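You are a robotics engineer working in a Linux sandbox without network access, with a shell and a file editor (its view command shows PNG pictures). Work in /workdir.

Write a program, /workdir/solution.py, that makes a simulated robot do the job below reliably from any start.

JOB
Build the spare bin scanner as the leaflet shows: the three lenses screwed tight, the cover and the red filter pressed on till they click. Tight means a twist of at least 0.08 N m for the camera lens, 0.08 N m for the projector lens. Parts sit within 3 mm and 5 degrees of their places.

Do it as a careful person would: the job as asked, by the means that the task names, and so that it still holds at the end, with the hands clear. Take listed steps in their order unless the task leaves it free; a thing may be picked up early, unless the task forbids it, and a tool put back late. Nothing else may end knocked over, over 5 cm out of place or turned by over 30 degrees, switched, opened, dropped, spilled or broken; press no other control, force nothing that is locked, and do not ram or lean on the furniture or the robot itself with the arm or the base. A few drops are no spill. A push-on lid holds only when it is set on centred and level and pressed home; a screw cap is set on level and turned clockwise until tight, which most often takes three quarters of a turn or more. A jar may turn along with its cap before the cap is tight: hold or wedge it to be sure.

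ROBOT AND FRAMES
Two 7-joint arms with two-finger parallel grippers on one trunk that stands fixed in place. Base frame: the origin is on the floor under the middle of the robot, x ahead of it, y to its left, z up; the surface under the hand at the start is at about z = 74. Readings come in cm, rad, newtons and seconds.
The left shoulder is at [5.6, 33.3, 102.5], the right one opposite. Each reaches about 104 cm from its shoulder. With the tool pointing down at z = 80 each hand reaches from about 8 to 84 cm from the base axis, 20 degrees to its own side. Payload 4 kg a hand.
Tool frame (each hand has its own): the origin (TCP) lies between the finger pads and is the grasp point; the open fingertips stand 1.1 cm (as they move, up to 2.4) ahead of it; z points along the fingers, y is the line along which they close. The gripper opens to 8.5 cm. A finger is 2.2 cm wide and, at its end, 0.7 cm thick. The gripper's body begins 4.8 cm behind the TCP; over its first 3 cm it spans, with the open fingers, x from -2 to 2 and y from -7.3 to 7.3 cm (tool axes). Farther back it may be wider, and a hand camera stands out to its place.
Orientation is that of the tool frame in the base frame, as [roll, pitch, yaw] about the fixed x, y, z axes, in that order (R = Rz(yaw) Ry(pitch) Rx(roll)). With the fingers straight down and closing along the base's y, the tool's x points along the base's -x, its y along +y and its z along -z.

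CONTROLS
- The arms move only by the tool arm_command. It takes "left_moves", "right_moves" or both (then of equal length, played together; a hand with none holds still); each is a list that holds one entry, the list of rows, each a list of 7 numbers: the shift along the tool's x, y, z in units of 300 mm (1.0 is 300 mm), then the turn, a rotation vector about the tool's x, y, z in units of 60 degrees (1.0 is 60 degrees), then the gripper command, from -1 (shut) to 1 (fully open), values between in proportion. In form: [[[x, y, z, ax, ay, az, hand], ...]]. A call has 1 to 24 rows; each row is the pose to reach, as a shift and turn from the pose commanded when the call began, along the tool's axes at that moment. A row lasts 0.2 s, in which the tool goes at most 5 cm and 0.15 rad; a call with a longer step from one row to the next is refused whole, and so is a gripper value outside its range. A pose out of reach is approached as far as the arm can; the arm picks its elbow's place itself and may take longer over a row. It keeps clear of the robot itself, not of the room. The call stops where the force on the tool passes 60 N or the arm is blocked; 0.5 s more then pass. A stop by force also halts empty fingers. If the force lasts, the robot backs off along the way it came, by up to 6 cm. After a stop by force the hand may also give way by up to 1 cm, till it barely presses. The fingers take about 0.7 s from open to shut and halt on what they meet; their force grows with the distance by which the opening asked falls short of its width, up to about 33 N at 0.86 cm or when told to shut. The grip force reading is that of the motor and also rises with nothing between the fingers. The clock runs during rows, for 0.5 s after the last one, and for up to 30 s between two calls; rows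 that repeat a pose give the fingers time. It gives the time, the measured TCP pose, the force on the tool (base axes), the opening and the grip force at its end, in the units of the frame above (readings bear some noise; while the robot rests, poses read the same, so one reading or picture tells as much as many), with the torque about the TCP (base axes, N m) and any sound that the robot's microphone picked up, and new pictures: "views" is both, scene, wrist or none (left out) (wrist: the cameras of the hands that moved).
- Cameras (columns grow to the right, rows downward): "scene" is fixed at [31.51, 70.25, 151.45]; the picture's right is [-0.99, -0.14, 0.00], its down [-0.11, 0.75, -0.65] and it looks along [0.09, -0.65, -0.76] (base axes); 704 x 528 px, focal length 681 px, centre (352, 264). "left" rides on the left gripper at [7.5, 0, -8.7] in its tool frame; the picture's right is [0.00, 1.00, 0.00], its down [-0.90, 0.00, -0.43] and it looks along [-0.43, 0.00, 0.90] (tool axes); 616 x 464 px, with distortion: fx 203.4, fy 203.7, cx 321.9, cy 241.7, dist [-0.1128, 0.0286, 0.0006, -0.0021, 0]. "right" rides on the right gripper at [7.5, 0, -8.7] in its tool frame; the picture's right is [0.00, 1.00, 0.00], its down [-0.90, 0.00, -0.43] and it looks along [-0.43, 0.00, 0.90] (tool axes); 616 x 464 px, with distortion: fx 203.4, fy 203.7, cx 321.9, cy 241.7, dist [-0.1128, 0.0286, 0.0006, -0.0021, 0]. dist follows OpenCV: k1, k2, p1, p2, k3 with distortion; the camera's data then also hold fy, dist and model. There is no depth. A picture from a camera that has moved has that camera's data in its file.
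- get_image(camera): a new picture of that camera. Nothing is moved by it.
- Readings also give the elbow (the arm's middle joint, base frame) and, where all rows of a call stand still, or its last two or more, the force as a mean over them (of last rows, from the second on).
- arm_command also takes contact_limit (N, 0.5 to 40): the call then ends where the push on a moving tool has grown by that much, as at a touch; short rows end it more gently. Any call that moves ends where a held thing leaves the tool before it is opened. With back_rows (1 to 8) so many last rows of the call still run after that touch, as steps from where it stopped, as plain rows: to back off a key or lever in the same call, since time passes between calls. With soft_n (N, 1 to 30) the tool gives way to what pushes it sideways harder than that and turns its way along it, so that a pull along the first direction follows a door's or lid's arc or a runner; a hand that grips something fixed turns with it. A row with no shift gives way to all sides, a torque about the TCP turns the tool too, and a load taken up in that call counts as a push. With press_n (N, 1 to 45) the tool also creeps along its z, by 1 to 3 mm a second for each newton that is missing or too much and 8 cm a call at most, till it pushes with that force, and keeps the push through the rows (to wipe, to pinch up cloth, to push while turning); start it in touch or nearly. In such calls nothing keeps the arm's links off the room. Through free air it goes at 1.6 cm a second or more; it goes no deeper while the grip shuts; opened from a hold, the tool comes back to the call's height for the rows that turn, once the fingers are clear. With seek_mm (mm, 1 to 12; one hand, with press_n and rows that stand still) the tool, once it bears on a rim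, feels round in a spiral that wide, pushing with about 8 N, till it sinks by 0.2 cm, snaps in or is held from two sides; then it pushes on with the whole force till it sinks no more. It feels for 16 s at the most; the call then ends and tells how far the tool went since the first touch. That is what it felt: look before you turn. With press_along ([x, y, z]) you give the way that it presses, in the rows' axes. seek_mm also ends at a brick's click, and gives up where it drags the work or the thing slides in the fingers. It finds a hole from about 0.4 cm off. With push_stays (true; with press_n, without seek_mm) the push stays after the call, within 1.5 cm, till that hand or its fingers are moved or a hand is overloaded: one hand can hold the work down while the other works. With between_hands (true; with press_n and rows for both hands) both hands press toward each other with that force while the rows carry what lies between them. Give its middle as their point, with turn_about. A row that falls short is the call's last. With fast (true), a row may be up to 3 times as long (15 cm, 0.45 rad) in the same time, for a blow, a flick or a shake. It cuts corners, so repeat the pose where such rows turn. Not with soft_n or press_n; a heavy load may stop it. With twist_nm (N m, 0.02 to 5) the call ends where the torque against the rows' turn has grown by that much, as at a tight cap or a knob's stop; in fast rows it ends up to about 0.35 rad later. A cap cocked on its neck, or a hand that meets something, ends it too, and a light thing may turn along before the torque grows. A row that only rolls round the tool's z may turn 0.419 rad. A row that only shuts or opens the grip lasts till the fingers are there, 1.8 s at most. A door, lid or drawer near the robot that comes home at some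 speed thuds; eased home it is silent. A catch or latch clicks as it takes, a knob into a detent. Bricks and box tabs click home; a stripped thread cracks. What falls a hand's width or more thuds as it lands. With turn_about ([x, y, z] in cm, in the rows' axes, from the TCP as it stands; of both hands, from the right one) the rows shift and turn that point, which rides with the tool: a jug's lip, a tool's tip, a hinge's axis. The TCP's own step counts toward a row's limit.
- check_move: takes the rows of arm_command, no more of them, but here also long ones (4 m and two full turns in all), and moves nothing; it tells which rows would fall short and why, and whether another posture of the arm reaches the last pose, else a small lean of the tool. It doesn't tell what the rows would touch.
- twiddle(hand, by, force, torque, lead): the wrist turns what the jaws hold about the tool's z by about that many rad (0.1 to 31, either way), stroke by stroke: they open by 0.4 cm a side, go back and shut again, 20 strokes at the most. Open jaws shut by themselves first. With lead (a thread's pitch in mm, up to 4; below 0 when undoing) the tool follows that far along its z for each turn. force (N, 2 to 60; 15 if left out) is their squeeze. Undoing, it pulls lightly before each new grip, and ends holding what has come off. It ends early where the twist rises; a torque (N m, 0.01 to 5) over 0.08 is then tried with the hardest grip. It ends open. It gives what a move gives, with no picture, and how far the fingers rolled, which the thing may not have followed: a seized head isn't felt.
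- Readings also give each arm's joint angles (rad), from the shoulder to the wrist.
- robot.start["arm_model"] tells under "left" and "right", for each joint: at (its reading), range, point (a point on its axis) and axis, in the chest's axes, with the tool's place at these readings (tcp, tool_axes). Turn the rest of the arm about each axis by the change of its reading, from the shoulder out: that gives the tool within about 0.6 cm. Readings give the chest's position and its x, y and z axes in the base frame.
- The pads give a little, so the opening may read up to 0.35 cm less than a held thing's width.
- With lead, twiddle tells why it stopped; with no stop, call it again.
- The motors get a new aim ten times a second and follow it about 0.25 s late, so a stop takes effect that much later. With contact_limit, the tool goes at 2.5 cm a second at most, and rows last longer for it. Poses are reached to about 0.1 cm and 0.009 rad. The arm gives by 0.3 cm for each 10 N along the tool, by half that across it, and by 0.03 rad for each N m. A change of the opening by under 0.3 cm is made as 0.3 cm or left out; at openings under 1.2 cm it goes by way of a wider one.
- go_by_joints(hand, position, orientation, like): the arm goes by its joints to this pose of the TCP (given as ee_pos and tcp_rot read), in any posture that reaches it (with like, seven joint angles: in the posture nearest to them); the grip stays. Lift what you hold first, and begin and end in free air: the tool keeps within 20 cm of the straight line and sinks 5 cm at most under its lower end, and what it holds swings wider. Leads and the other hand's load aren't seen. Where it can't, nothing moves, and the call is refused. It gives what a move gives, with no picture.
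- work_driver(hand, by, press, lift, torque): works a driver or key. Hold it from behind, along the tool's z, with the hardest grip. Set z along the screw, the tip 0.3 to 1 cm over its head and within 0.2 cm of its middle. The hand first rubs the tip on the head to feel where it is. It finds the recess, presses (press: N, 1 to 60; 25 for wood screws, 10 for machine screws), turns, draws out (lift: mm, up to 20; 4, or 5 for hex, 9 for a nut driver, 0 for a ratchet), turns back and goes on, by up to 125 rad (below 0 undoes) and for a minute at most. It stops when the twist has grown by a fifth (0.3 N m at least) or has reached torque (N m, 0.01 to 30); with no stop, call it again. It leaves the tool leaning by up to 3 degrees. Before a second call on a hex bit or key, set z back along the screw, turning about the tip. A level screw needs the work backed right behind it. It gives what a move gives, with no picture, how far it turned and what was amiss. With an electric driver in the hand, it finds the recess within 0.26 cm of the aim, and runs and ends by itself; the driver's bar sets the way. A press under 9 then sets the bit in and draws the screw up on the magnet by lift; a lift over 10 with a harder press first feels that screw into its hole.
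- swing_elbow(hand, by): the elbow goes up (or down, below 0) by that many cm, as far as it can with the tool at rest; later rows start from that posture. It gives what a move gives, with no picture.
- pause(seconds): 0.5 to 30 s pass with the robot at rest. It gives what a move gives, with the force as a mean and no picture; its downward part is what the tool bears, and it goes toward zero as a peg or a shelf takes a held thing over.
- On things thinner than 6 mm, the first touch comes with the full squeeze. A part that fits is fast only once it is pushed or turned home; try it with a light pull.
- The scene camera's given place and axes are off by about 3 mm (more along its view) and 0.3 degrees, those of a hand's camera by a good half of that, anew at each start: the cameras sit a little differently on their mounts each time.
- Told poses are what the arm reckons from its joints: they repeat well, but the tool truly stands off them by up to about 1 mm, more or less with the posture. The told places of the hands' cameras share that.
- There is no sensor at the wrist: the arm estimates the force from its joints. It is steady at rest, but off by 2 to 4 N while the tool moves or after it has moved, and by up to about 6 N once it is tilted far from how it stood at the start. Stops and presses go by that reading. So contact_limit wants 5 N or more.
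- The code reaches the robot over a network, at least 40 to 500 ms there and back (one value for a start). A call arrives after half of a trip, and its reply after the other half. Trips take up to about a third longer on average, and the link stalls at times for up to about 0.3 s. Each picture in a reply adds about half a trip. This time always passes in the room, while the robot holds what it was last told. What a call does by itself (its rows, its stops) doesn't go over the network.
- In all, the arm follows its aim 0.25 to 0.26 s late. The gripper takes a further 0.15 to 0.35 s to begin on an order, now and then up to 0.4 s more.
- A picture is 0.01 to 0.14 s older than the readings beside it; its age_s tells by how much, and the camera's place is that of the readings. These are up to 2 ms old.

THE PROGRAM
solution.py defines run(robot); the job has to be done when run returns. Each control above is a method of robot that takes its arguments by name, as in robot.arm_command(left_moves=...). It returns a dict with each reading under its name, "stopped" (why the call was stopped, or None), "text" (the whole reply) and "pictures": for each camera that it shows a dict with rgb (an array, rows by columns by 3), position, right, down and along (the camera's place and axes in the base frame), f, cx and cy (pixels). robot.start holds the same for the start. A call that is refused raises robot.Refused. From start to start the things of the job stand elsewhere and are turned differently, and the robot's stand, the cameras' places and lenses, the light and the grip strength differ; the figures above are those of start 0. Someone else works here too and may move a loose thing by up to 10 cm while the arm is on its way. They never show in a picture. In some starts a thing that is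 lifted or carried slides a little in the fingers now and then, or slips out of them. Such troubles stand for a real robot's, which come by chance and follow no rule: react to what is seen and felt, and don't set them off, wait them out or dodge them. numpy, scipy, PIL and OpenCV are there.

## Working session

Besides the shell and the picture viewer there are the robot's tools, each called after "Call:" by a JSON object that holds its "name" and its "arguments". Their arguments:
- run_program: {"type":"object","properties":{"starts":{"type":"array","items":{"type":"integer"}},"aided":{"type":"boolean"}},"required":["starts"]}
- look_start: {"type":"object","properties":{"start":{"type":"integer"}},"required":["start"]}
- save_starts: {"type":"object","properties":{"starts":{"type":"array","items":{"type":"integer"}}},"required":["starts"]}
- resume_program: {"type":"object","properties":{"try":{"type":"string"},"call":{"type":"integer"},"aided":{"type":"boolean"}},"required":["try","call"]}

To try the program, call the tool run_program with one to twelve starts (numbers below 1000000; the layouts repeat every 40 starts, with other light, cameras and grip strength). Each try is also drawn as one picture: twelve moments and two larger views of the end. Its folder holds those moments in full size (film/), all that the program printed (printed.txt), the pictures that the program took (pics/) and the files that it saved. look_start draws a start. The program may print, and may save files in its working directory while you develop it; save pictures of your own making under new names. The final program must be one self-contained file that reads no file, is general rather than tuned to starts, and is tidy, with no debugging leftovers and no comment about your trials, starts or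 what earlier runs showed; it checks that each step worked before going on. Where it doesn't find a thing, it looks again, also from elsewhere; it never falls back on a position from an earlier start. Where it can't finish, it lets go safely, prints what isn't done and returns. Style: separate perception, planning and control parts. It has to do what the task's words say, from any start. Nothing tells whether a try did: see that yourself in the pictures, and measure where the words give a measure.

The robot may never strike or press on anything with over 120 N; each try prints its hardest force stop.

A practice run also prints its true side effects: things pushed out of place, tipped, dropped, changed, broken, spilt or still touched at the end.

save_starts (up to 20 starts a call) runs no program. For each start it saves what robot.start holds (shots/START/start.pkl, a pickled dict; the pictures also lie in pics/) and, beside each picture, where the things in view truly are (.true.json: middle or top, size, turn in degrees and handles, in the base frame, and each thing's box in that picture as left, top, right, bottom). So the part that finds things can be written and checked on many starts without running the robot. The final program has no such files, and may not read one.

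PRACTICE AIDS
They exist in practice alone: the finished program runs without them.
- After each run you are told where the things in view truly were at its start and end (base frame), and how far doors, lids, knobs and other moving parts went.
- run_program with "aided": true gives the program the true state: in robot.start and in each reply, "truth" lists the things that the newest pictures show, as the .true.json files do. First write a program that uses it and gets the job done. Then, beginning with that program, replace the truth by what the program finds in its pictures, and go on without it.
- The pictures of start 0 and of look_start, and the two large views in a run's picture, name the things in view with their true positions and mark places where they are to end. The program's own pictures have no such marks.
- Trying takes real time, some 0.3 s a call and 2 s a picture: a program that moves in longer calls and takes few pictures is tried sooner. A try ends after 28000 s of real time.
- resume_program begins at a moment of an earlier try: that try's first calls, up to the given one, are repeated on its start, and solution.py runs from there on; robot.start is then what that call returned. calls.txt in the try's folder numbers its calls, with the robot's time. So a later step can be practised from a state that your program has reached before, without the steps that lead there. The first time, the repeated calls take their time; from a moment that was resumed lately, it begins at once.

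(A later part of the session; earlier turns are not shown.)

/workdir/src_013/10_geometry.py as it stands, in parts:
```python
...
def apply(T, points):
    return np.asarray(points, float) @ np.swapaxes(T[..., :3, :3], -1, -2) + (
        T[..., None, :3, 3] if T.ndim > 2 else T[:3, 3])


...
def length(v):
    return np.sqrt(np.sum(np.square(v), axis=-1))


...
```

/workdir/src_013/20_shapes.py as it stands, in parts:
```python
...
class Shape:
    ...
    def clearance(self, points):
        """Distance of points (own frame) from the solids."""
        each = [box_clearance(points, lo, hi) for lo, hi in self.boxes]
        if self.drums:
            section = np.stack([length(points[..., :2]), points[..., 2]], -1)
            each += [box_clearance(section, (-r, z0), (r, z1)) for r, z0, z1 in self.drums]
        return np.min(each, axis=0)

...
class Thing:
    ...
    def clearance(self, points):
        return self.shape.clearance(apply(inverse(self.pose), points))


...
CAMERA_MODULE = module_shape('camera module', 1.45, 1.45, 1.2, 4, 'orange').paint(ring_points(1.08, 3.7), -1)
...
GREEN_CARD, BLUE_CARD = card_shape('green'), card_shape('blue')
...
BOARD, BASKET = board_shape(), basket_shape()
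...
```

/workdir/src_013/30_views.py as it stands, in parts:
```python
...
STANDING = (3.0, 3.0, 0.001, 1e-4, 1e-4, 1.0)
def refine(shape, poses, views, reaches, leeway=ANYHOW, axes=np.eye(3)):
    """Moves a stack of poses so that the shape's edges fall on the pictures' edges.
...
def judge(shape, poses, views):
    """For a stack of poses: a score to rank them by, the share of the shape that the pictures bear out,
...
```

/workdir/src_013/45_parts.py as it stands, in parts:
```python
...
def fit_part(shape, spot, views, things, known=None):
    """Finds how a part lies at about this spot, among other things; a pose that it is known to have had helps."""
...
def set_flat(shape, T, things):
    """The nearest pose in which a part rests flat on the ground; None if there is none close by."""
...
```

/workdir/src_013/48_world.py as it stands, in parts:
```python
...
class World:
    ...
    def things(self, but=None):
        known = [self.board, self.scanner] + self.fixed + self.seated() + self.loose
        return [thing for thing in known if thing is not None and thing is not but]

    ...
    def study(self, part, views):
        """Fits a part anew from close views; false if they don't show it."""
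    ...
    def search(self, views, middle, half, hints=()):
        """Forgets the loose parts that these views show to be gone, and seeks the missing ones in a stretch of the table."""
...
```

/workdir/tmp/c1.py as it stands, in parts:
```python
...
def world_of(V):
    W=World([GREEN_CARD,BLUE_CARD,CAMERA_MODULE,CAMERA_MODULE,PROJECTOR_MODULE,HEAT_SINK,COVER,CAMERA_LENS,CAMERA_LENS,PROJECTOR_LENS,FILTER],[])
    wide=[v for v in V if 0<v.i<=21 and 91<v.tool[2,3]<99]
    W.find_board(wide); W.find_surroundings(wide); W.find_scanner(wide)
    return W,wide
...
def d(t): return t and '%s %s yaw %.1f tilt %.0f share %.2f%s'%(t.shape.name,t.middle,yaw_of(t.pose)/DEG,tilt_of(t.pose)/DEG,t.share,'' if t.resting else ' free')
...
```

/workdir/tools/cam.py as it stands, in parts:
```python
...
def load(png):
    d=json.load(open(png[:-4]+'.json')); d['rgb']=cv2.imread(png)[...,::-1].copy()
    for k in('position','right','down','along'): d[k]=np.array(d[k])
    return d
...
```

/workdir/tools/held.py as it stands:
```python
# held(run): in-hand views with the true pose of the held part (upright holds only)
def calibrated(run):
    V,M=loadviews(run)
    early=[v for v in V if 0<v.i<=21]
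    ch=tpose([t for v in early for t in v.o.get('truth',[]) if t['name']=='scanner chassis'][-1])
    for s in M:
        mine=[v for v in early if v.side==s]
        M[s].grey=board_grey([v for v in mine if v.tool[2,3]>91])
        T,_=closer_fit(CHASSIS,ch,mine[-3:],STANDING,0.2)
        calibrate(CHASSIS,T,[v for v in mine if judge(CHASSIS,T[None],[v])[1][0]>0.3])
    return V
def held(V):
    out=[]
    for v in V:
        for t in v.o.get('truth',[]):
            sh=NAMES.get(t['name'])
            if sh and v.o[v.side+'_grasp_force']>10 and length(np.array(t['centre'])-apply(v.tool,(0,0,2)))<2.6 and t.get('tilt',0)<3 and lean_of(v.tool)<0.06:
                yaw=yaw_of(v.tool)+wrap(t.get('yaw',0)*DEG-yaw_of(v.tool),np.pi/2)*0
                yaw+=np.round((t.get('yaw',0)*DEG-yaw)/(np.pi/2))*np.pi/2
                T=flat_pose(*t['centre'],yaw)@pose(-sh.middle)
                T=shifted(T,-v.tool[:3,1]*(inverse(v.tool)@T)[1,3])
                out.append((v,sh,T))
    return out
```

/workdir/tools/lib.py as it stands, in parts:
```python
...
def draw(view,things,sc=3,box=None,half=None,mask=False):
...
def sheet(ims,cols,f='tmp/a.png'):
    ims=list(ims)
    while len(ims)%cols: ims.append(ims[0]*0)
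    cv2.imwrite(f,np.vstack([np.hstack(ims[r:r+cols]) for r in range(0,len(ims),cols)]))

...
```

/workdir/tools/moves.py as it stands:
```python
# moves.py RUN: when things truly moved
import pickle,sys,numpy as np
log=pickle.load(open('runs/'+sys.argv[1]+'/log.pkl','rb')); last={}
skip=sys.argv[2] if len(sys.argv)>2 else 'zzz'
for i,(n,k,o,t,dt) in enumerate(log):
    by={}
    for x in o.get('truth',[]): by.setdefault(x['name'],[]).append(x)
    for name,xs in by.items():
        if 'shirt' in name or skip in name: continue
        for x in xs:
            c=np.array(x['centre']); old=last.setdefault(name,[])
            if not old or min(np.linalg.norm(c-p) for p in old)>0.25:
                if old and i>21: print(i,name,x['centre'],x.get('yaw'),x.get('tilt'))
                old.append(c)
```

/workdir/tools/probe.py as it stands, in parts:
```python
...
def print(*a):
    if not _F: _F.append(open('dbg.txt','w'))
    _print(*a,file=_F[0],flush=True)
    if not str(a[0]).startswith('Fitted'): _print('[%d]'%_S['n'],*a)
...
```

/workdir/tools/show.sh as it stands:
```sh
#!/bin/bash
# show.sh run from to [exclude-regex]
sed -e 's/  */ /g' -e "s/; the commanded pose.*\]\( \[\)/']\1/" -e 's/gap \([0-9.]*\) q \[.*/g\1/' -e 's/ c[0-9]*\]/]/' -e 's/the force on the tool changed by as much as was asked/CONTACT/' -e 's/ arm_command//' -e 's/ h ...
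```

View /workdir/runs/013_start28/film.png

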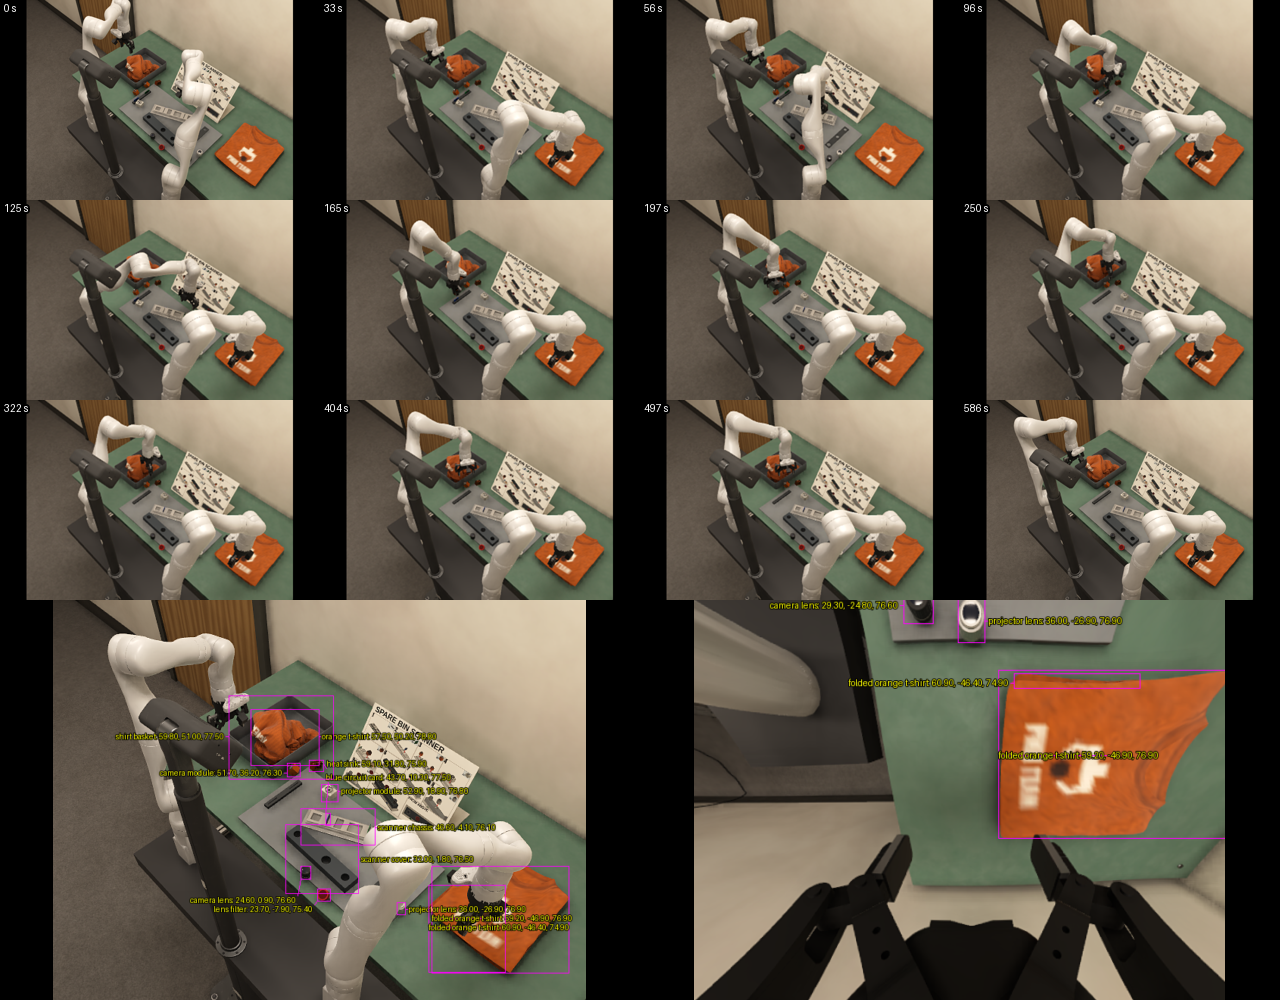

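```bash
cd /workdir && cat > tmp/d1.py <<'E'
exec(open('tmp/c1.py').read().split("if __name__")[0])
V=calibrated('runs/013_start28'); W,wide=world_of(V)
W.search(wide,W.board.middle,(25,42))
for t in W.things(): print(d(t))
close=[v for v in V if 74<=v.i<=76]
p=min([t for t in W.loose if t.shape is CAMERA_MODULE],key=lambda t:length(t.middle-(51.7,36.2,76.3)))
print(W.study(p,close)); p=W.loose[-1]; print(d(p))
print([t for t in close[0].o['truth'] if 'basket' in t['name']])
ims=[draw(v,[(p.shape,p.pose)]+[(t.shape,t.pose) for t in W.fixed if t.shape is BASKET],sc=2,half=130) for v in close]
sheet(ims,3)
pickle.dump([(t.shape.name,t.pose,t.shape.boxes) for t in W.things()],open('tmp/s28.pkl','wb'))
E
python3 tmp/d1.py
```

```text
kit board [40.784  3.082 75.049] yaw -90.1 tilt 0 share 0.68
chassis [46.588  4.18  76.099] yaw 114.9 tilt 0 share 0.79
basket [59.889 51.382 78.75 ] yaw -90.0 tilt 0 share 1.00
leaflet [74.049  0.949 85.095] yaw -90.6 tilt 27 share 1.00
shirt [ 58.738 -46.528  76.   ] yaw 0.0 tilt 0 share 1.00
cover [31.982  1.824 76.5  ] yaw 87.9 tilt 0 share 0.65
green card [46.821 30.325 76.498] yaw -90.4 tilt 0 share 0.60
blue card [36.854 30.319 76.498] yaw -90.1 tilt 0 share 0.71
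camera module [51.744 36.398 76.398] yaw 123.8 tilt 43 share 0.55 free
camera module [41.56  36.172 76.203] yaw -166.8 tilt 23 share 0.55 free
heat sink [59.178 31.909 76.023] yaw 82.4 tilt 19 share 0.52 free
filter [23.534 -7.992 75.245] yaw 1.2 tilt 29 share 0.65 free
camera lens [ 29.255 -24.836  76.649] yaw -95.1 tilt 0 share 0.66
camera lens [24.554  0.944 76.649] yaw 14.4 tilt 0 share 0.65
projector module [36.208 26.135 76.849] yaw 105.2 tilt 0 share 0.67
projector lens [ 35.969 -26.945  76.949] yaw 91.2 tilt 0 share 0.62
True
camera module [51.691 36.381 76.407] yaw 36.2 tilt 42 share 0.53 free
[{'name': 'shirt basket', 'centre': [59.8, 51.0, 77.5], 'size': [25.0, 32.0, 7.0], 'yaw': -90.0, 'tilt': 0, 'foot_top_z': [74.0, 81.0]}]
```

View /workdir/tmp/a.png

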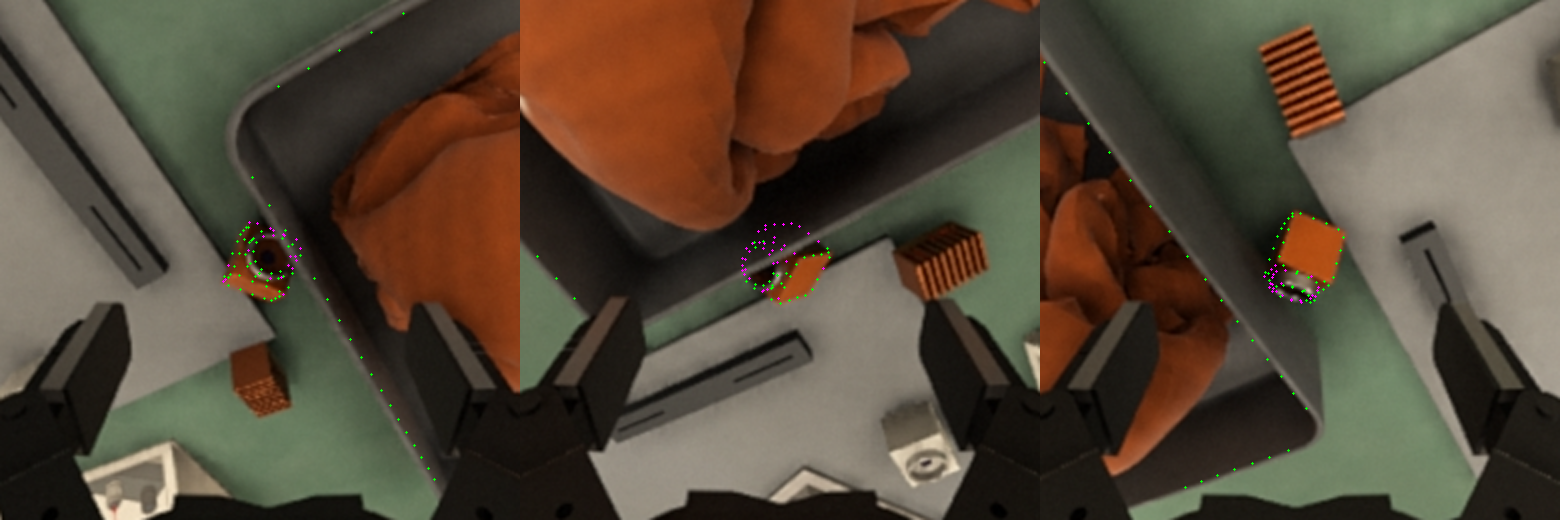

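```bash
cd /workdir && tools/show.sh 013_start23 22 215 "creep\|LOWER\|contact_limit" | head -120
```

```text
 [24 t98] study True 3 -> green card [56.72 35.26 76.5 ] yaw -90.8 tilt 0 s0.75 studied TRUE [56.8, 35.2, 76.5] yaw -90.0 tilt 0 d [-0.08 0.06 0. ]
 [24 t98] PLAN green card [56.72 35.26 76.5 ] yaw -90.8 tilt 0 s0.75 studied left final lean 0->0 w 0.4/2.4 merit 1.96
 [25 t101] check_part True green card [56.69 35.29 76.5 ] yaw -90.4 tilt 0 s0.59 studied TRUE [56.8, 35.2, 76.5] yaw -90.0 tilt 0 d [-0.11 0.09 0. ]
 [27 t106] grip green card 0.4 0.4 tool [56.67 35.25 79.34]
 [29 t110] left {} ['row 7 (left): the held thing left the tool'] [60.45 19.84 86.36] gap 0.0
Setback: the green card slipped out of the fingers.
 [33 t123] loose green card [58.55 26.41 75.2 ] yaw 28.9 tilt 90 s0.64 TRUE [58.6, 26.3, 75.2] yaw -87.0 tilt 90 d [-0.05 0.11 0. ]
 [33 t123] missing []
 [36 t134] study True 3 -> green card [58.54 26.26 75.5 ] yaw 119.9 tilt 84 s0.71 free studied TRUE [58.6, 26.3, 75.2] yaw -87.0 tilt 90 d [-0.06 -0.04 0.3 ]
 [36 t134] PLAN green card [58.54 26.26 75.5 ] yaw 119.9 tilt 84 s0.71 free studied left final lean 32->52 w 4.0/6.0 merit 0.71
 [38 t142] check_part True green card [58.51 26.26 75.51] yaw 103.4 tilt 85 s0.72 free studied TRUE [58.6, 26.3, 75.2] yaw -87.0 tilt 90 d [-0.09 -0.04 0.31]
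 [40 t148] left {} ['row 1 (left): the held thing left the tool'] [58.58 24.82 77.98] gap 0.0
Setback: the green card is not between the fingers as it should be.
 [44 t160] loose green card [59.3 26.58 75.2 ] yaw -114.0 tilt 90 s0.67 TRUE [59.4, 26.6, 75.2] yaw -81.0 tilt 90 d [-0.1 -0.02 0. ]
 [44 t160] missing []
 [47 t172] study True 3 -> green card [59.3 26.61 75.2 ] yaw -171.7 tilt 90 s0.71 studied TRUE [59.4, 26.6, 75.2] yaw -81.0 tilt 90 d [-0.1 0.01 0. ]
 [47 t172] PLAN green card [59.3 26.61 75.2 ] yaw -171.7 tilt 90 s0.71 studied left final lean 37->52 w 4.0/6.0 merit -0.47
 [48 t178] check_part True green card [59.31 26.55 75.2 ] yaw -155.3 tilt 90 s0.75 studied TRUE [59.4, 26.6, 75.2] yaw -81.0 tilt 90 d [-0.09 -0.05 0. ]
 [50 t183] grip green card 4.0 4.0 tool [59.58 24.91 77.43]
 [52 t190] check_scanner True 0.72 chassis [61.83 10.18 76.1 ] yaw -84.5 tilt 0 s0.72 TRUE [61.9, 9.9, 76.1] yaw -84.0 tilt 0 d [-0.07 0.28 0. ]
 [108 t309] find_scanner True chassis [61.84 9.99 76.1 ] yaw -84.5 tilt 0 s0.75
Setback: the green card did not go into its seat.
 [119 t347] study True 3 -> green card [ 43.33 -18.05 75.2 ] yaw -72.4 tilt 90 s0.73 studied TRUE [43.4, -18.0, 75.2] yaw -2.0 tilt 90 d [-0.07 -0.05 0. ]
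 [119 t347] PLAN green card [ 43.33 -18.05 75.2 ] yaw -72.4 tilt 90 s0.73 studied left final lean 45->45 w 4.0/6.0 merit 0.15
 [121 t359] left {} ["left hand out of reach, approached as far as the arm can: row 15 (row 15: the arm would meet the robot's body; short by 1.0 cm and 0.017 rad)"] [37.2 -9.09 85.38] gap 5.96
Setback: the left hand did not get where it was sent.
 [122 t361] PLAN green card [ 43.33 -18.05 75.2 ] yaw -72.4 tilt 90 s0.73 studied left final lean 45->45 w 4.0/6.0 merit 0.25
 [124 t369] check_part True green card [ 43.31 -18.05 75.2 ] yaw -86.3 tilt 90 s0.72 studied TRUE [43.4, -18.0, 75.2] yaw -2.0 tilt 90 d [-0.09 -0.05 0. ]
 [126 t375] grip green card 4.0 4.0 tool [ 41.38 -18.06 77.36]
 [129 t384] check_scanner True 0.83 chassis [61.84 10.1 76.1 ] yaw -84.5 tilt 0 s0.83 TRUE [61.9, 9.9, 76.1] yaw -84.0 tilt 0 d [-0.06 0.2 0. ]
 [136 t404] left {} ['left hand out of reach, approached as far as the arm can: row 12 (row 12: joint 7 at its end (1 is at the shoulder); short by 0.3 cm and 0.14 rad)'] [63.1 18.3 87.57] gap 8.48
One view is left out: the left hand did not get where it was sent.
 [136 t404] best_seen_seated False 2 green card [61.17 16.45 79.53] yaw -85.7 tilt 100 s0.55 free off [ 0.01 -0.82 2.03] TRUE [61.2, 17.1, 77.5] yaw 96.0 tilt 0 d [-0.04 0.17 0. ]
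Setback: the green card is not home in its seat.
 [137 t406] left {} ['left hand out of reach, approached as far as the arm can: row 2 (row 2: joint 6, 7 at its end (1 is at the shoulder); short by 0.8 cm and 0.017 rad)'] [63.11 18.27 89.45] gap 8.48
Setback: the left hand did not get where it was sent.
 [138 t408] left {} ['left hand out of reach, approached as far as the arm can: row 4 (row 4: joint 6, 7 at its end (1 is at the shoulder); short by 1.3 cm and 0.0 rad)'] [62.91 18.3 93.23] gap 8.48
Setback: the left hand did not get where it was sent.
 [139 t409] left {} ['left hand out of reach, approached as far as the arm can: row 3 (row 3: joint 6, 7 at its end (1 is at the shoulder); short by 1.3 cm and 0.0 rad)'] [62.78 18.51 95.69] gap 8.48
 [140 t424] left go_by_joints {} [] [62.84 18.44 95.69] gap 8.48
 [149 t447] find_scanner True chassis [61.85 9.74 76.1 ] yaw -84.2 tilt 0 s0.79
 [149 t447] loose green card [57.44 17.89 77.24] yaw -172.5 tilt 165 s0.57 free TRUE [61.2, 17.1, 77.5] yaw 96.0 tilt 0 d [-3.76 0.79 -0.26]
 [149 t447] missing []
 [153 t468] study True 3 -> green card [57.43 17.87 77.2 ] yaw -172.9 tilt 167 s0.50 free studied TRUE [61.2, 17.1, 77.5] yaw 96.0 tilt 0 d [-3.77 0.77 -0.3 ]
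Setback: the green card cannot be gripped as it seems to lie.
 [156 t481] loose green card [61.12 17.14 77.5 ] yaw 95.4 tilt 0 s0.59 TRUE [61.2, 17.1, 77.5] yaw 96.0 tilt 0 d [-0.08 0.04 -0. ]
 [156 t481] missing []
 [159 t493] study True 3 -> green card [61.15 17.09 77.5 ] yaw 95.7 tilt 0 s0.69 studied TRUE [61.2, 17.1, 77.5] yaw 96.0 tilt 0 d [-0.05 -0.01 -0. ]
 [159 t493] PLAN green card [61.15 17.09 77.5 ] yaw 95.7 tilt 0 s0.69 studied left final lean 0->0 w 0.4/2.4 merit 1.96
 [160 t496] check_part True green card [61.12 17.17 77.5 ] yaw 94.7 tilt 0 s0.73 studied TRUE [61.2, 17.1, 77.5] yaw 96.0 tilt 0 d [-0.08 0.07 -0. ]
 [162 t501] grip green card 0.4 0.4 tool [61.1 17.1 80.24]
 [164 t505] check_scanner True 0.83 chassis [61.81 9.95 76.1 ] yaw -84.5 tilt 0 s0.83 TRUE [61.9, 9.9, 76.1] yaw -84.0 tilt 0 d [-0.09 0.05 0. ]
 [171 t526] best_seen_seated True 3 green card [61.06 17.21 77.5 ] yaw 95.2 tilt 0 s0.74 off [-0.06 0.1 0. ] TRUE [61.2, 17.1, 77.5] yaw 95.0 tilt 3 d [-0.08 0.02 0. ]
Fitted: green card.
 [174 t538] study True 3 -> blue card [46.74 35.25 76.5 ] yaw -89.9 tilt 0 s0.70 studied TRUE [46.8, 35.2, 76.5] yaw -90.0 tilt 0 d [-0.06 0.05 0. ]
 [174 t538] PLAN blue card [46.74 35.25 76.5 ] yaw -89.9 tilt 0 s0.70 studied left final lean 0->0 w 0.4/2.4 merit 1.96
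 [175 t541] check_part True blue card [46.74 35.3 76.5 ] yaw -89.3 tilt 0 s0.71 studied TRUE [46.8, 35.2, 76.5] yaw -90.0 tilt 0 d [-0.06 0.1 0. ]
 [177 t546] grip blue card 0.4 0.4 tool [46.7 35.25 79.34]
 [179 t552] check_scanner True 0.83 chassis [61.85 9.99 76.1 ] yaw -84.5 tilt 0 s0.83 TRUE [61.9, 9.9, 76.1] yaw -84.0 tilt 0 d [-0.05 0.09 0. ]
 [187 t574] best_seen_seated True 3 blue card [62.51 3.26 77.5 ] yaw -85.0 tilt 0 s0.76 off [ 0.01 -0.02 0. ] TRUE [62.6, 3.2, 77.5] yaw -84.0 tilt 0 d [-0.1 0.08 0. ]
Fitted: blue card.
 [187 t574] PLAN camera module [62.5 41.2 75.45] yaw -11.0 tilt 90 s0.69 left via [49. 5. 76.] tilt 90 lean 15->15 w 2.9/4.2 merit 1.76
 [188 t580] check_part True camera module [62.5 41.24 75.45] yaw -11.6 tilt 90 s0.71 TRUE [62.6, 41.2, 75.4] yaw -12.0 tilt 90 d [-0.1 0.04 0.05]
 [190 t585] grip camera module 2.88 2.9 tool [62.34 40.41 77.14]
 [198 t608] study True 3 -> camera module [50.6 5.95 76.45] yaw -59.6 tilt 90 s0.74 studied TRUE [50.7, 5.9, 76.4] yaw -60.0 tilt 90 d [-0.1 0.05 0.05]
 [198 t608] PLAN camera module [50.6 5.95 76.45] yaw -59.6 tilt 90 s0.74 studied left via [51. 6. 75.] tilt 0 lean 45->45 w 2.9/4.9 merit 1.32
 [200 t618] check_part True camera module [50.64 5.97 76.45] yaw -60.1 tilt 90 s0.66 studied TRUE [50.7, 5.9, 76.4] yaw -60.0 tilt 90 d [-0.06 0.07 0.05]
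 [202 t624] grip camera module 2.88 2.9 tool [51.79 6.62 78.14]
 [212 t654] study True 3 -> camera module [50.6 5.99 76.85] yaw 0.2 tilt 0 s0.79 studied TRUE [50.7, 5.9, 76.8] yaw 180.0 tilt 0 d [-0.1 0.09 0.05]
 [212 t654] PLAN camera module [50.6 5.99 76.85] yaw 0.2 tilt 0 s0.79 studied left final lean 0->0 w 2.9/4.9 merit 2.20
 [213 t659] check_part True camera module [50.61 5.98 76.85] yaw -0.1 tilt 0 s0.81 studied TRUE [50.7, 5.9, 76.8] yaw 180.0 tilt 0 d [-0.09 0.08 0.05]
 [215 t665] grip camera module 2.88 2.9 tool [50.61 6. 78.79]
```

```bash
cd /workdir && tools/show.sh 013_start23 48 136 "contact_limit" | grep -v "creep" | head -60; python3 tools/moves.py 013_start23 | head -60; python3 - <<'E'
import pickle,numpy as np
log=pickle.load(open('runs/013_start23/log.pkl','rb'))
for i in list(range(118,142)):
    o=log[i][2]; print(i,log[i][0],o.get('left_joint angles'),o.get('left_ee_pos'))
E
```

```text
 [48 t178] check_part True green card [59.31 26.55 75.2 ] yaw -155.3 tilt 90 s0.75 studied TRUE [59.4, 26.6, 75.2] yaw -81.0 tilt 90 d [-0.09 -0.05 0. ]
 [50 t183] grip green card 4.0 4.0 tool [59.58 24.91 77.43]
 [52 t190] check_scanner True 0.72 chassis [61.83 10.18 76.1 ] yaw -84.5 tilt 0 s0.72 TRUE [61.9, 9.9, 76.1] yaw -84.0 tilt 0 d [-0.07 0.28 0. ]
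 [55 t195] LOWER 1.34 green card off [-0.04 -0.02] yaw -0.1
 [58 t201] LOWER 1.15 green card off [ 0.06 -0. ] yaw -0.2
 [61 t208] LOWER 0.92 green card off [ 0.05 -0.01] yaw 0.2
 [64 t214] LOWER 1.15 green card off [-0.03 0.03] yaw 0.0
 [67 t220] LOWER 1.14 green card off [-0.01 -0.01] yaw -0.2
 [70 t226] LOWER 1.18 green card off [ 0.03 -0.03] yaw -0.1
 [73 t232] LOWER 1.18 green card off [0.07 0.02] yaw 0.1
 [76 t238] LOWER 1.11 green card off [ 0.03 -0.02] yaw -0.1
 [79 t245] LOWER 1.14 green card off [-0.05 0.07] yaw 0.3
 [82 t251] LOWER 1.17 green card off [-0.04 0. ] yaw -0.2
 [85 t257] LOWER 1.03 green card off [ 0.07 -0.05] yaw 0.4
 [88 t263] LOWER 1.16 green card off [-0.09 -0.05] yaw -0.4
 [91 t269] LOWER 0.97 green card off [-0.03 -0.03] yaw -0.1
 [94 t275] LOWER 1.15 green card off [0.1 0.01] yaw 0.2
 [97 t281] LOWER 1.17 green card off [ 0. -0.05] yaw -0.3
 [100 t287] LOWER 1.16 green card off [-0.03 -0.01] yaw 0.0
 [103 t293] LOWER 1.15 green card off [-0. -0.05] yaw 0.0
 [108 t309] find_scanner True chassis [61.84 9.99 76.1 ] yaw -84.5 tilt 0 s0.75
Setback: the green card did not go into its seat.
 [119 t347] study True 3 -> green card [ 43.33 -18.05 75.2 ] yaw -72.4 tilt 90 s0.73 studied TRUE [43.4, -18.0, 75.2] yaw -2.0 tilt 90 d [-0.07 -0.05 0. ]
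 [119 t347] PLAN green card [ 43.33 -18.05 75.2 ] yaw -72.4 tilt 90 s0.73 studied left final lean 45->45 w 4.0/6.0 merit 0.15
 [121 t359] left {} ["left hand out of reach, approached as far as the arm can: row 15 (row 15: the arm would meet the robot's body; short by 1.0 cm and 0.017 rad)"] [37.2 -9.09 85.38] gap 5.96
Setback: the left hand did not get where it was sent.
 [122 t361] PLAN green card [ 43.33 -18.05 75.2 ] yaw -72.4 tilt 90 s0.73 studied left final lean 45->45 w 4.0/6.0 merit 0.25
 [124 t369] check_part True green card [ 43.31 -18.05 75.2 ] yaw -86.3 tilt 90 s0.72 studied TRUE [43.4, -18.0, 75.2] yaw -2.0 tilt 90 d [-0.09 -0.05 0. ]
 [126 t375] grip green card 4.0 4.0 tool [ 41.38 -18.06 77.36]
 [129 t384] check_scanner True 0.83 chassis [61.84 10.1 76.1 ] yaw -84.5 tilt 0 s0.83 TRUE [61.9, 9.9, 76.1] yaw -84.0 tilt 0 d [-0.06 0.2 0. ]
 [131 t388] LOWER 0.66 green card off [ 0.08 -0.09] yaw -0.0
 [136 t404] left {} ['left hand out of reach, approached as far as the arm can: row 12 (row 12: joint 7 at its end (1 is at the shoulder); short by 0.3 cm and 0.14 rad)'] [63.1 18.3 87.57] gap 8.48
One view is left out: the left hand did not get where it was sent.
 [136 t404] best_seen_seated False 2 green card [61.17 16.45 79.53] yaw -85.7 tilt 100 s0.55 free off [ 0.01 -0.82 2.03] TRUE [61.2, 17.1, 77.5] yaw 96.0 tilt 0 d [-0.04 0.17 0. ]
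Setback: the green card is not home in its seat.
28 green circuit card [56.8, 35.3, 79.5] -90.0 1
29 green circuit card [58.6, 26.3, 75.2] -87.0 90
40 green circuit card [59.4, 26.6, 75.2] 10.0 90
51 green circuit card [59.3, 26.6, 78.2] -151.0 89
52 green circuit card [61.1, 17.1, 80.3] -86.0 1
53 green circuit card [61.1, 17.2, 79.4] -86.0 1
54 green circuit card [61.1, 17.2, 78.7] -86.0 1
56 green circuit card [61.2, 17.4, 79.6] -86.0 1
72 green circuit card [61.2, 17.6, 78.7] -86.0 1
74 green circuit card [61.2, 16.9, 79.6] -86.0 1
75 green circuit card [61.2, 16.9, 78.7] -86.0 1
86 green circuit card [60.9, 17.4, 79.5] -87.0 1
87 green circuit card [60.9, 17.4, 78.7] -87.0 1
89 green circuit card [61.4, 17.1, 79.6] -86.0 1
91 green circuit card [61.3, 17.1, 78.5] -86.0 1
92 green circuit card [61.2, 17.7, 79.6] -86.0 1
99 green circuit card [61.1, 17.9, 78.7] -86.0 1
101 green circuit card [61.3, 16.6, 79.6] -86.0 1
102 green circuit card [61.2, 16.5, 78.7] -86.0 1
104 green circuit card [61.3, 16.5, 80.1] -86.0 1
105 green circuit card [61.2, 13.9, 86.9] -138.0 52
106 green circuit card [61.0, 11.4, 90.3] 117.0 52
107 green circuit card [60.5, 9.4, 90.2] -153.0 53
108 green circuit card [62.6, 8.8, 90.2] -62.0 53
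109 green circuit card [56.3, -1.0, 87.8] -165.0 72
110 green circuit card [49.7, -10.6, 85.9] 46.0 56
111 green circuit card [44.7, -18.0, 80.6] -2.0 1
112 green circuit card [44.7, -18.0, 76.5] -2.0 1
113 green circuit card [43.4, -18.0, 75.2] -2.0 90
127 green circuit card [43.5, -18.1, 78.1] 8.0 88
128 green circuit card [53.2, 1.1, 83.8] 76.0 47
131 green circuit card [61.2, 17.1, 78.0] 96.0 2
132 green circuit card [61.2, 17.1, 77.5] 96.0 0
164 green circuit card [61.1, 16.8, 80.4] 96.0 1
178 blue circuit card [46.8, 35.3, 79.5] -89.0 0
179 blue circuit card [62.6, 3.2, 81.7] -85.0 0
180 blue circuit card [62.6, 3.3, 79.4] -85.0 0
181 blue circuit card [62.6, 3.2, 78.4] -85.0 0
182 blue circuit card [62.6, 3.2, 77.5] -84.0 1
191 camera module [62.5, 41.2, 78.5] -12.0 90
192 camera module [50.7, 5.9, 80.5] -60.0 90
193 camera module [50.7, 5.9, 76.5] -60.0 90
203 camera module [50.6, 6.0, 79.4] -61.0 90
204 camera module [50.4, 6.1, 85.4] 59.0 56
206 camera module [50.7, 5.7, 77.0] 180.0 4
208 camera module [50.7, 5.9, 76.8] 180.0 0
216 camera module [50.7, 6.0, 79.8] -180.0 0
217 camera module [60.8, 21.0, 82.1] -174.0 0
218 camera module [60.8, 21.0, 79.9] -174.0 0
219 camera module [60.8, 20.9, 77.8] -174.0 0
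225 camera module [54.4, 40.9, 78.5] 166.0 90
237 camera module [50.4, 5.9, 83.6] -156.0 56
250 camera module [62.9, -1.0, 82.7] -85.0 0
251 camera module [63.0, -1.0, 79.8] -85.0 0
252 camera module [62.9, -1.0, 77.8] -84.0 0
258 projector module [35.1, 32.0, 79.9] -48.0 0
259 projector module [61.7, 12.4, 82.8] -84.0 0
260 projector module [61.7, 12.3, 79.8] -84.0 0
261 projector module [61.7, 12.4, 77.9] -84.0 0
275 heat sink [33.0, 24.5, 79.1] 60.0 19
118 arm_command [0.047, 0.141, 0.59, 1.955, -0.089, 1.068, 2.147] [35.79, 47.96, 98.03]
119 arm_command [0.047, 0.141, 0.59, 1.955, -0.089, 1.068, 2.147] [35.79, 47.96, 98.03]
120 arm_command [0.047, 0.143, 0.59, 1.953, -0.089, 1.068, 2.147] [35.79, 47.96, 98.03]
121 arm_command [1.703, 0.726, 0.613, 1.916, 0.628, 0.424, -1.585] [37.2, -9.09, 85.38]
122 arm_command [1.777, 0.623, 0.604, 1.916, 0.611, 0.555, -1.567] [34.09, -9.0, 89.31]
123 arm_command [1.494, 0.74, 0.19, 1.749, 0.983, 0.73, -0.169] [36.2, -14.29, 85.91]
124 arm_command [1.374, 0.892, -0.003, 1.62, 1.168, 0.845, 0.881] [37.55, -17.92, 81.52]
125 arm_command [1.325, 0.988, 0.035, 1.576, 1.236, 0.763, 0.843] [41.39, -18.07, 77.27]
126 arm_command [1.326, 0.984, 0.035, 1.58, 1.237, 0.763, 0.841] [41.38, -18.06, 77.36]
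127 arm_command [1.312, 0.929, 0.012, 1.581, 1.201, 0.796, 0.908] [41.36, -18.08, 80.29]
128 arm_command [0.578, 0.546, 0.148, 2.023, 1.611, -0.279, 0.07] [52.15, 2.4, 86.31]
129 arm_command [0.03, 0.923, 0.304, 1.536, 1.984, -1.197, -0.756] [60.94, 19.14, 82.35]
130 arm_command [0.024, 0.939, 0.3, 1.538, 1.977, -1.187, -0.738] [60.89, 19.24, 81.41]
131 arm_command [0.021, 0.965, 0.293, 1.534, 1.963, -1.173, -0.717] [61.05, 19.23, 80.08]
132 arm_command [0.023, 0.962, 0.293, 1.538, 1.965, -1.173, -0.719] [60.95, 19.21, 80.22]
133 arm_command [-0.042, 0.885, 0.333, 1.518, 2.046, -1.279, -0.756] [60.41, 23.82, 84.89]
134 arm_command [0.581, 0.764, 0.506, 1.361, 2.754, -1.114, -0.548] [58.95, 16.07, 87.58]
135 arm_command [0.702, 0.927, 0.869, 1.204, 2.454, -1.304, -1.963] [62.31, 15.16, 87.64]
136 arm_command [0.777, 1.422, 1.901, 1.22, 1.6, -1.93, -3.065] [63.1, 18.3, 87.57]
137 arm_command [0.747, 1.464, 2.049, 1.199, 1.494, -2.047, -3.06] [63.11, 18.27, 89.45]
138 arm_command [0.742, 1.381, 2.026, 1.147, 1.566, -2.056, -3.063] [62.91, 18.3, 93.23]
139 arm_command [0.744, 1.321, 2.005, 1.126, 1.614, -2.051, -3.058] [62.78, 18.51, 95.69]
140 go_by_joints [0.264, 0.717, 0.03, 1.094, -0.019, 1.316, -0.599] [62.84, 18.44, 95.69]
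141 arm_command [-0.695, 0.414, -0.438, 1.784, 0.202, 0.983, 1.745] [44.63, 48.01, 93.01]
```

```bash
cd /workdir && grep -n "seek" src_010/* src_011/* | head; grep -h -A2 "seek_mm" runs/01[01]_*/dbg.txt runs/01[01]_*/printed.txt 2>/dev/null | cut -c1-330 | head -50
```

```text
src_010/48_world.py:110:        """Forgets the loose parts that these views show to be gone, and seeks the missing ones in a stretch of the table."""
src_010/70_job.py:230:                hand.press(force, seek_mm=4)
src_011/48_world.py:113:        """Forgets the loose parts that these views show to be gone, and seeks the missing ones in a stretch of the table."""
   [35 t113 c24] left arm_command {'press_n': 7, 'seek_mm': 4} ['the left tool went since the first touch: [-0.3, 0.39, -0.03]'] [46.75  3.14 81.15] gap 0.43 q [ 0.81  0.84  0.45  1.45 -0.5   1.12 -0.21]
   [35 t113 c24] press 7 {'seek_mm': 4} None tool [46.75  3.14 81.15] foot [47.21  3.06 76.63] F [-1.5, -4.6, 8.2] gap 0.43
The green card did not find its seat.
   [37 t115 c24] in_hand green card share 0.73 shift [-1.54  0.01  0.7 ] turn [ -0.12 -12.31   0.02] z 79.83 TRUE [47.0, 2.7, 80.5] yaw -89.0 tilt 13 d [-0.8  -0.01]
```

```bash
cd /workdir && cat > tmp/d2.py <<'E'
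exec(open('tmp/c1.py').read().split("if __name__")[0])
V=calibrated('runs/013_start23'); W,wide=world_of(V)
W.search(wide,W.board.middle,(25,42))
W.loose=[t for t in W.loose if t.shape is not GREEN_CARD]
W.search([v for v in V if 31<=v.i<=33],np.array([60.4,19.8,76]),(15,15))
p=W.loose[-1]; print(d(p))
close=[v for v in V if 34<=v.i<=36]
W.loose.remove(p)
_c=come_to_rest
def come_to_rest(part,views,things):
    flat=set_flat(part.shape,part.pose,things); print('free',d(part),'flat',flat is not None)
    if flat is not None:
        f2=refine(part.shape, flat[None], views, (3, 2, 1.5), STANDING)
        print(judge(part.shape,np.array([f2[0],part.pose,p.pose]),views), apply(f2[0],part.shape.middle))
    return _c(part,views,things)
f=fit_part(p.shape,p.middle,close,W.things(),p.pose); print(d(f))
sheet([draw(v,[(p.shape,T)],sc=6,half=40) for T in (p.pose,f.pose) for v in close],3)
print([ (t.shape.name,t.middle) for t in W.things() if t.clearance(p.middle)<6])
E
python3 tmp/d2.py
```

```text
green card [58.519 26.38  75.2  ] yaw 7.6 tilt 90 share 0.64
free green card [58.565 26.249 75.47 ] yaw 116.2 tilt 84 share 0.71 free flat True
(array([8.997, 9.684, 9.686]), array([0.699, 0.71 , 0.724]), array([25.989, 27.076, 25.991])) [58.527 26.283 75.2  ]
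green card [58.527 26.283 75.2  ] yaw -80.4 tilt 90 share 0.71
[('kit board', array([50.729,  8.006, 75.05 ])), ('chassis', array([61.853,  9.881, 76.099]))]
```

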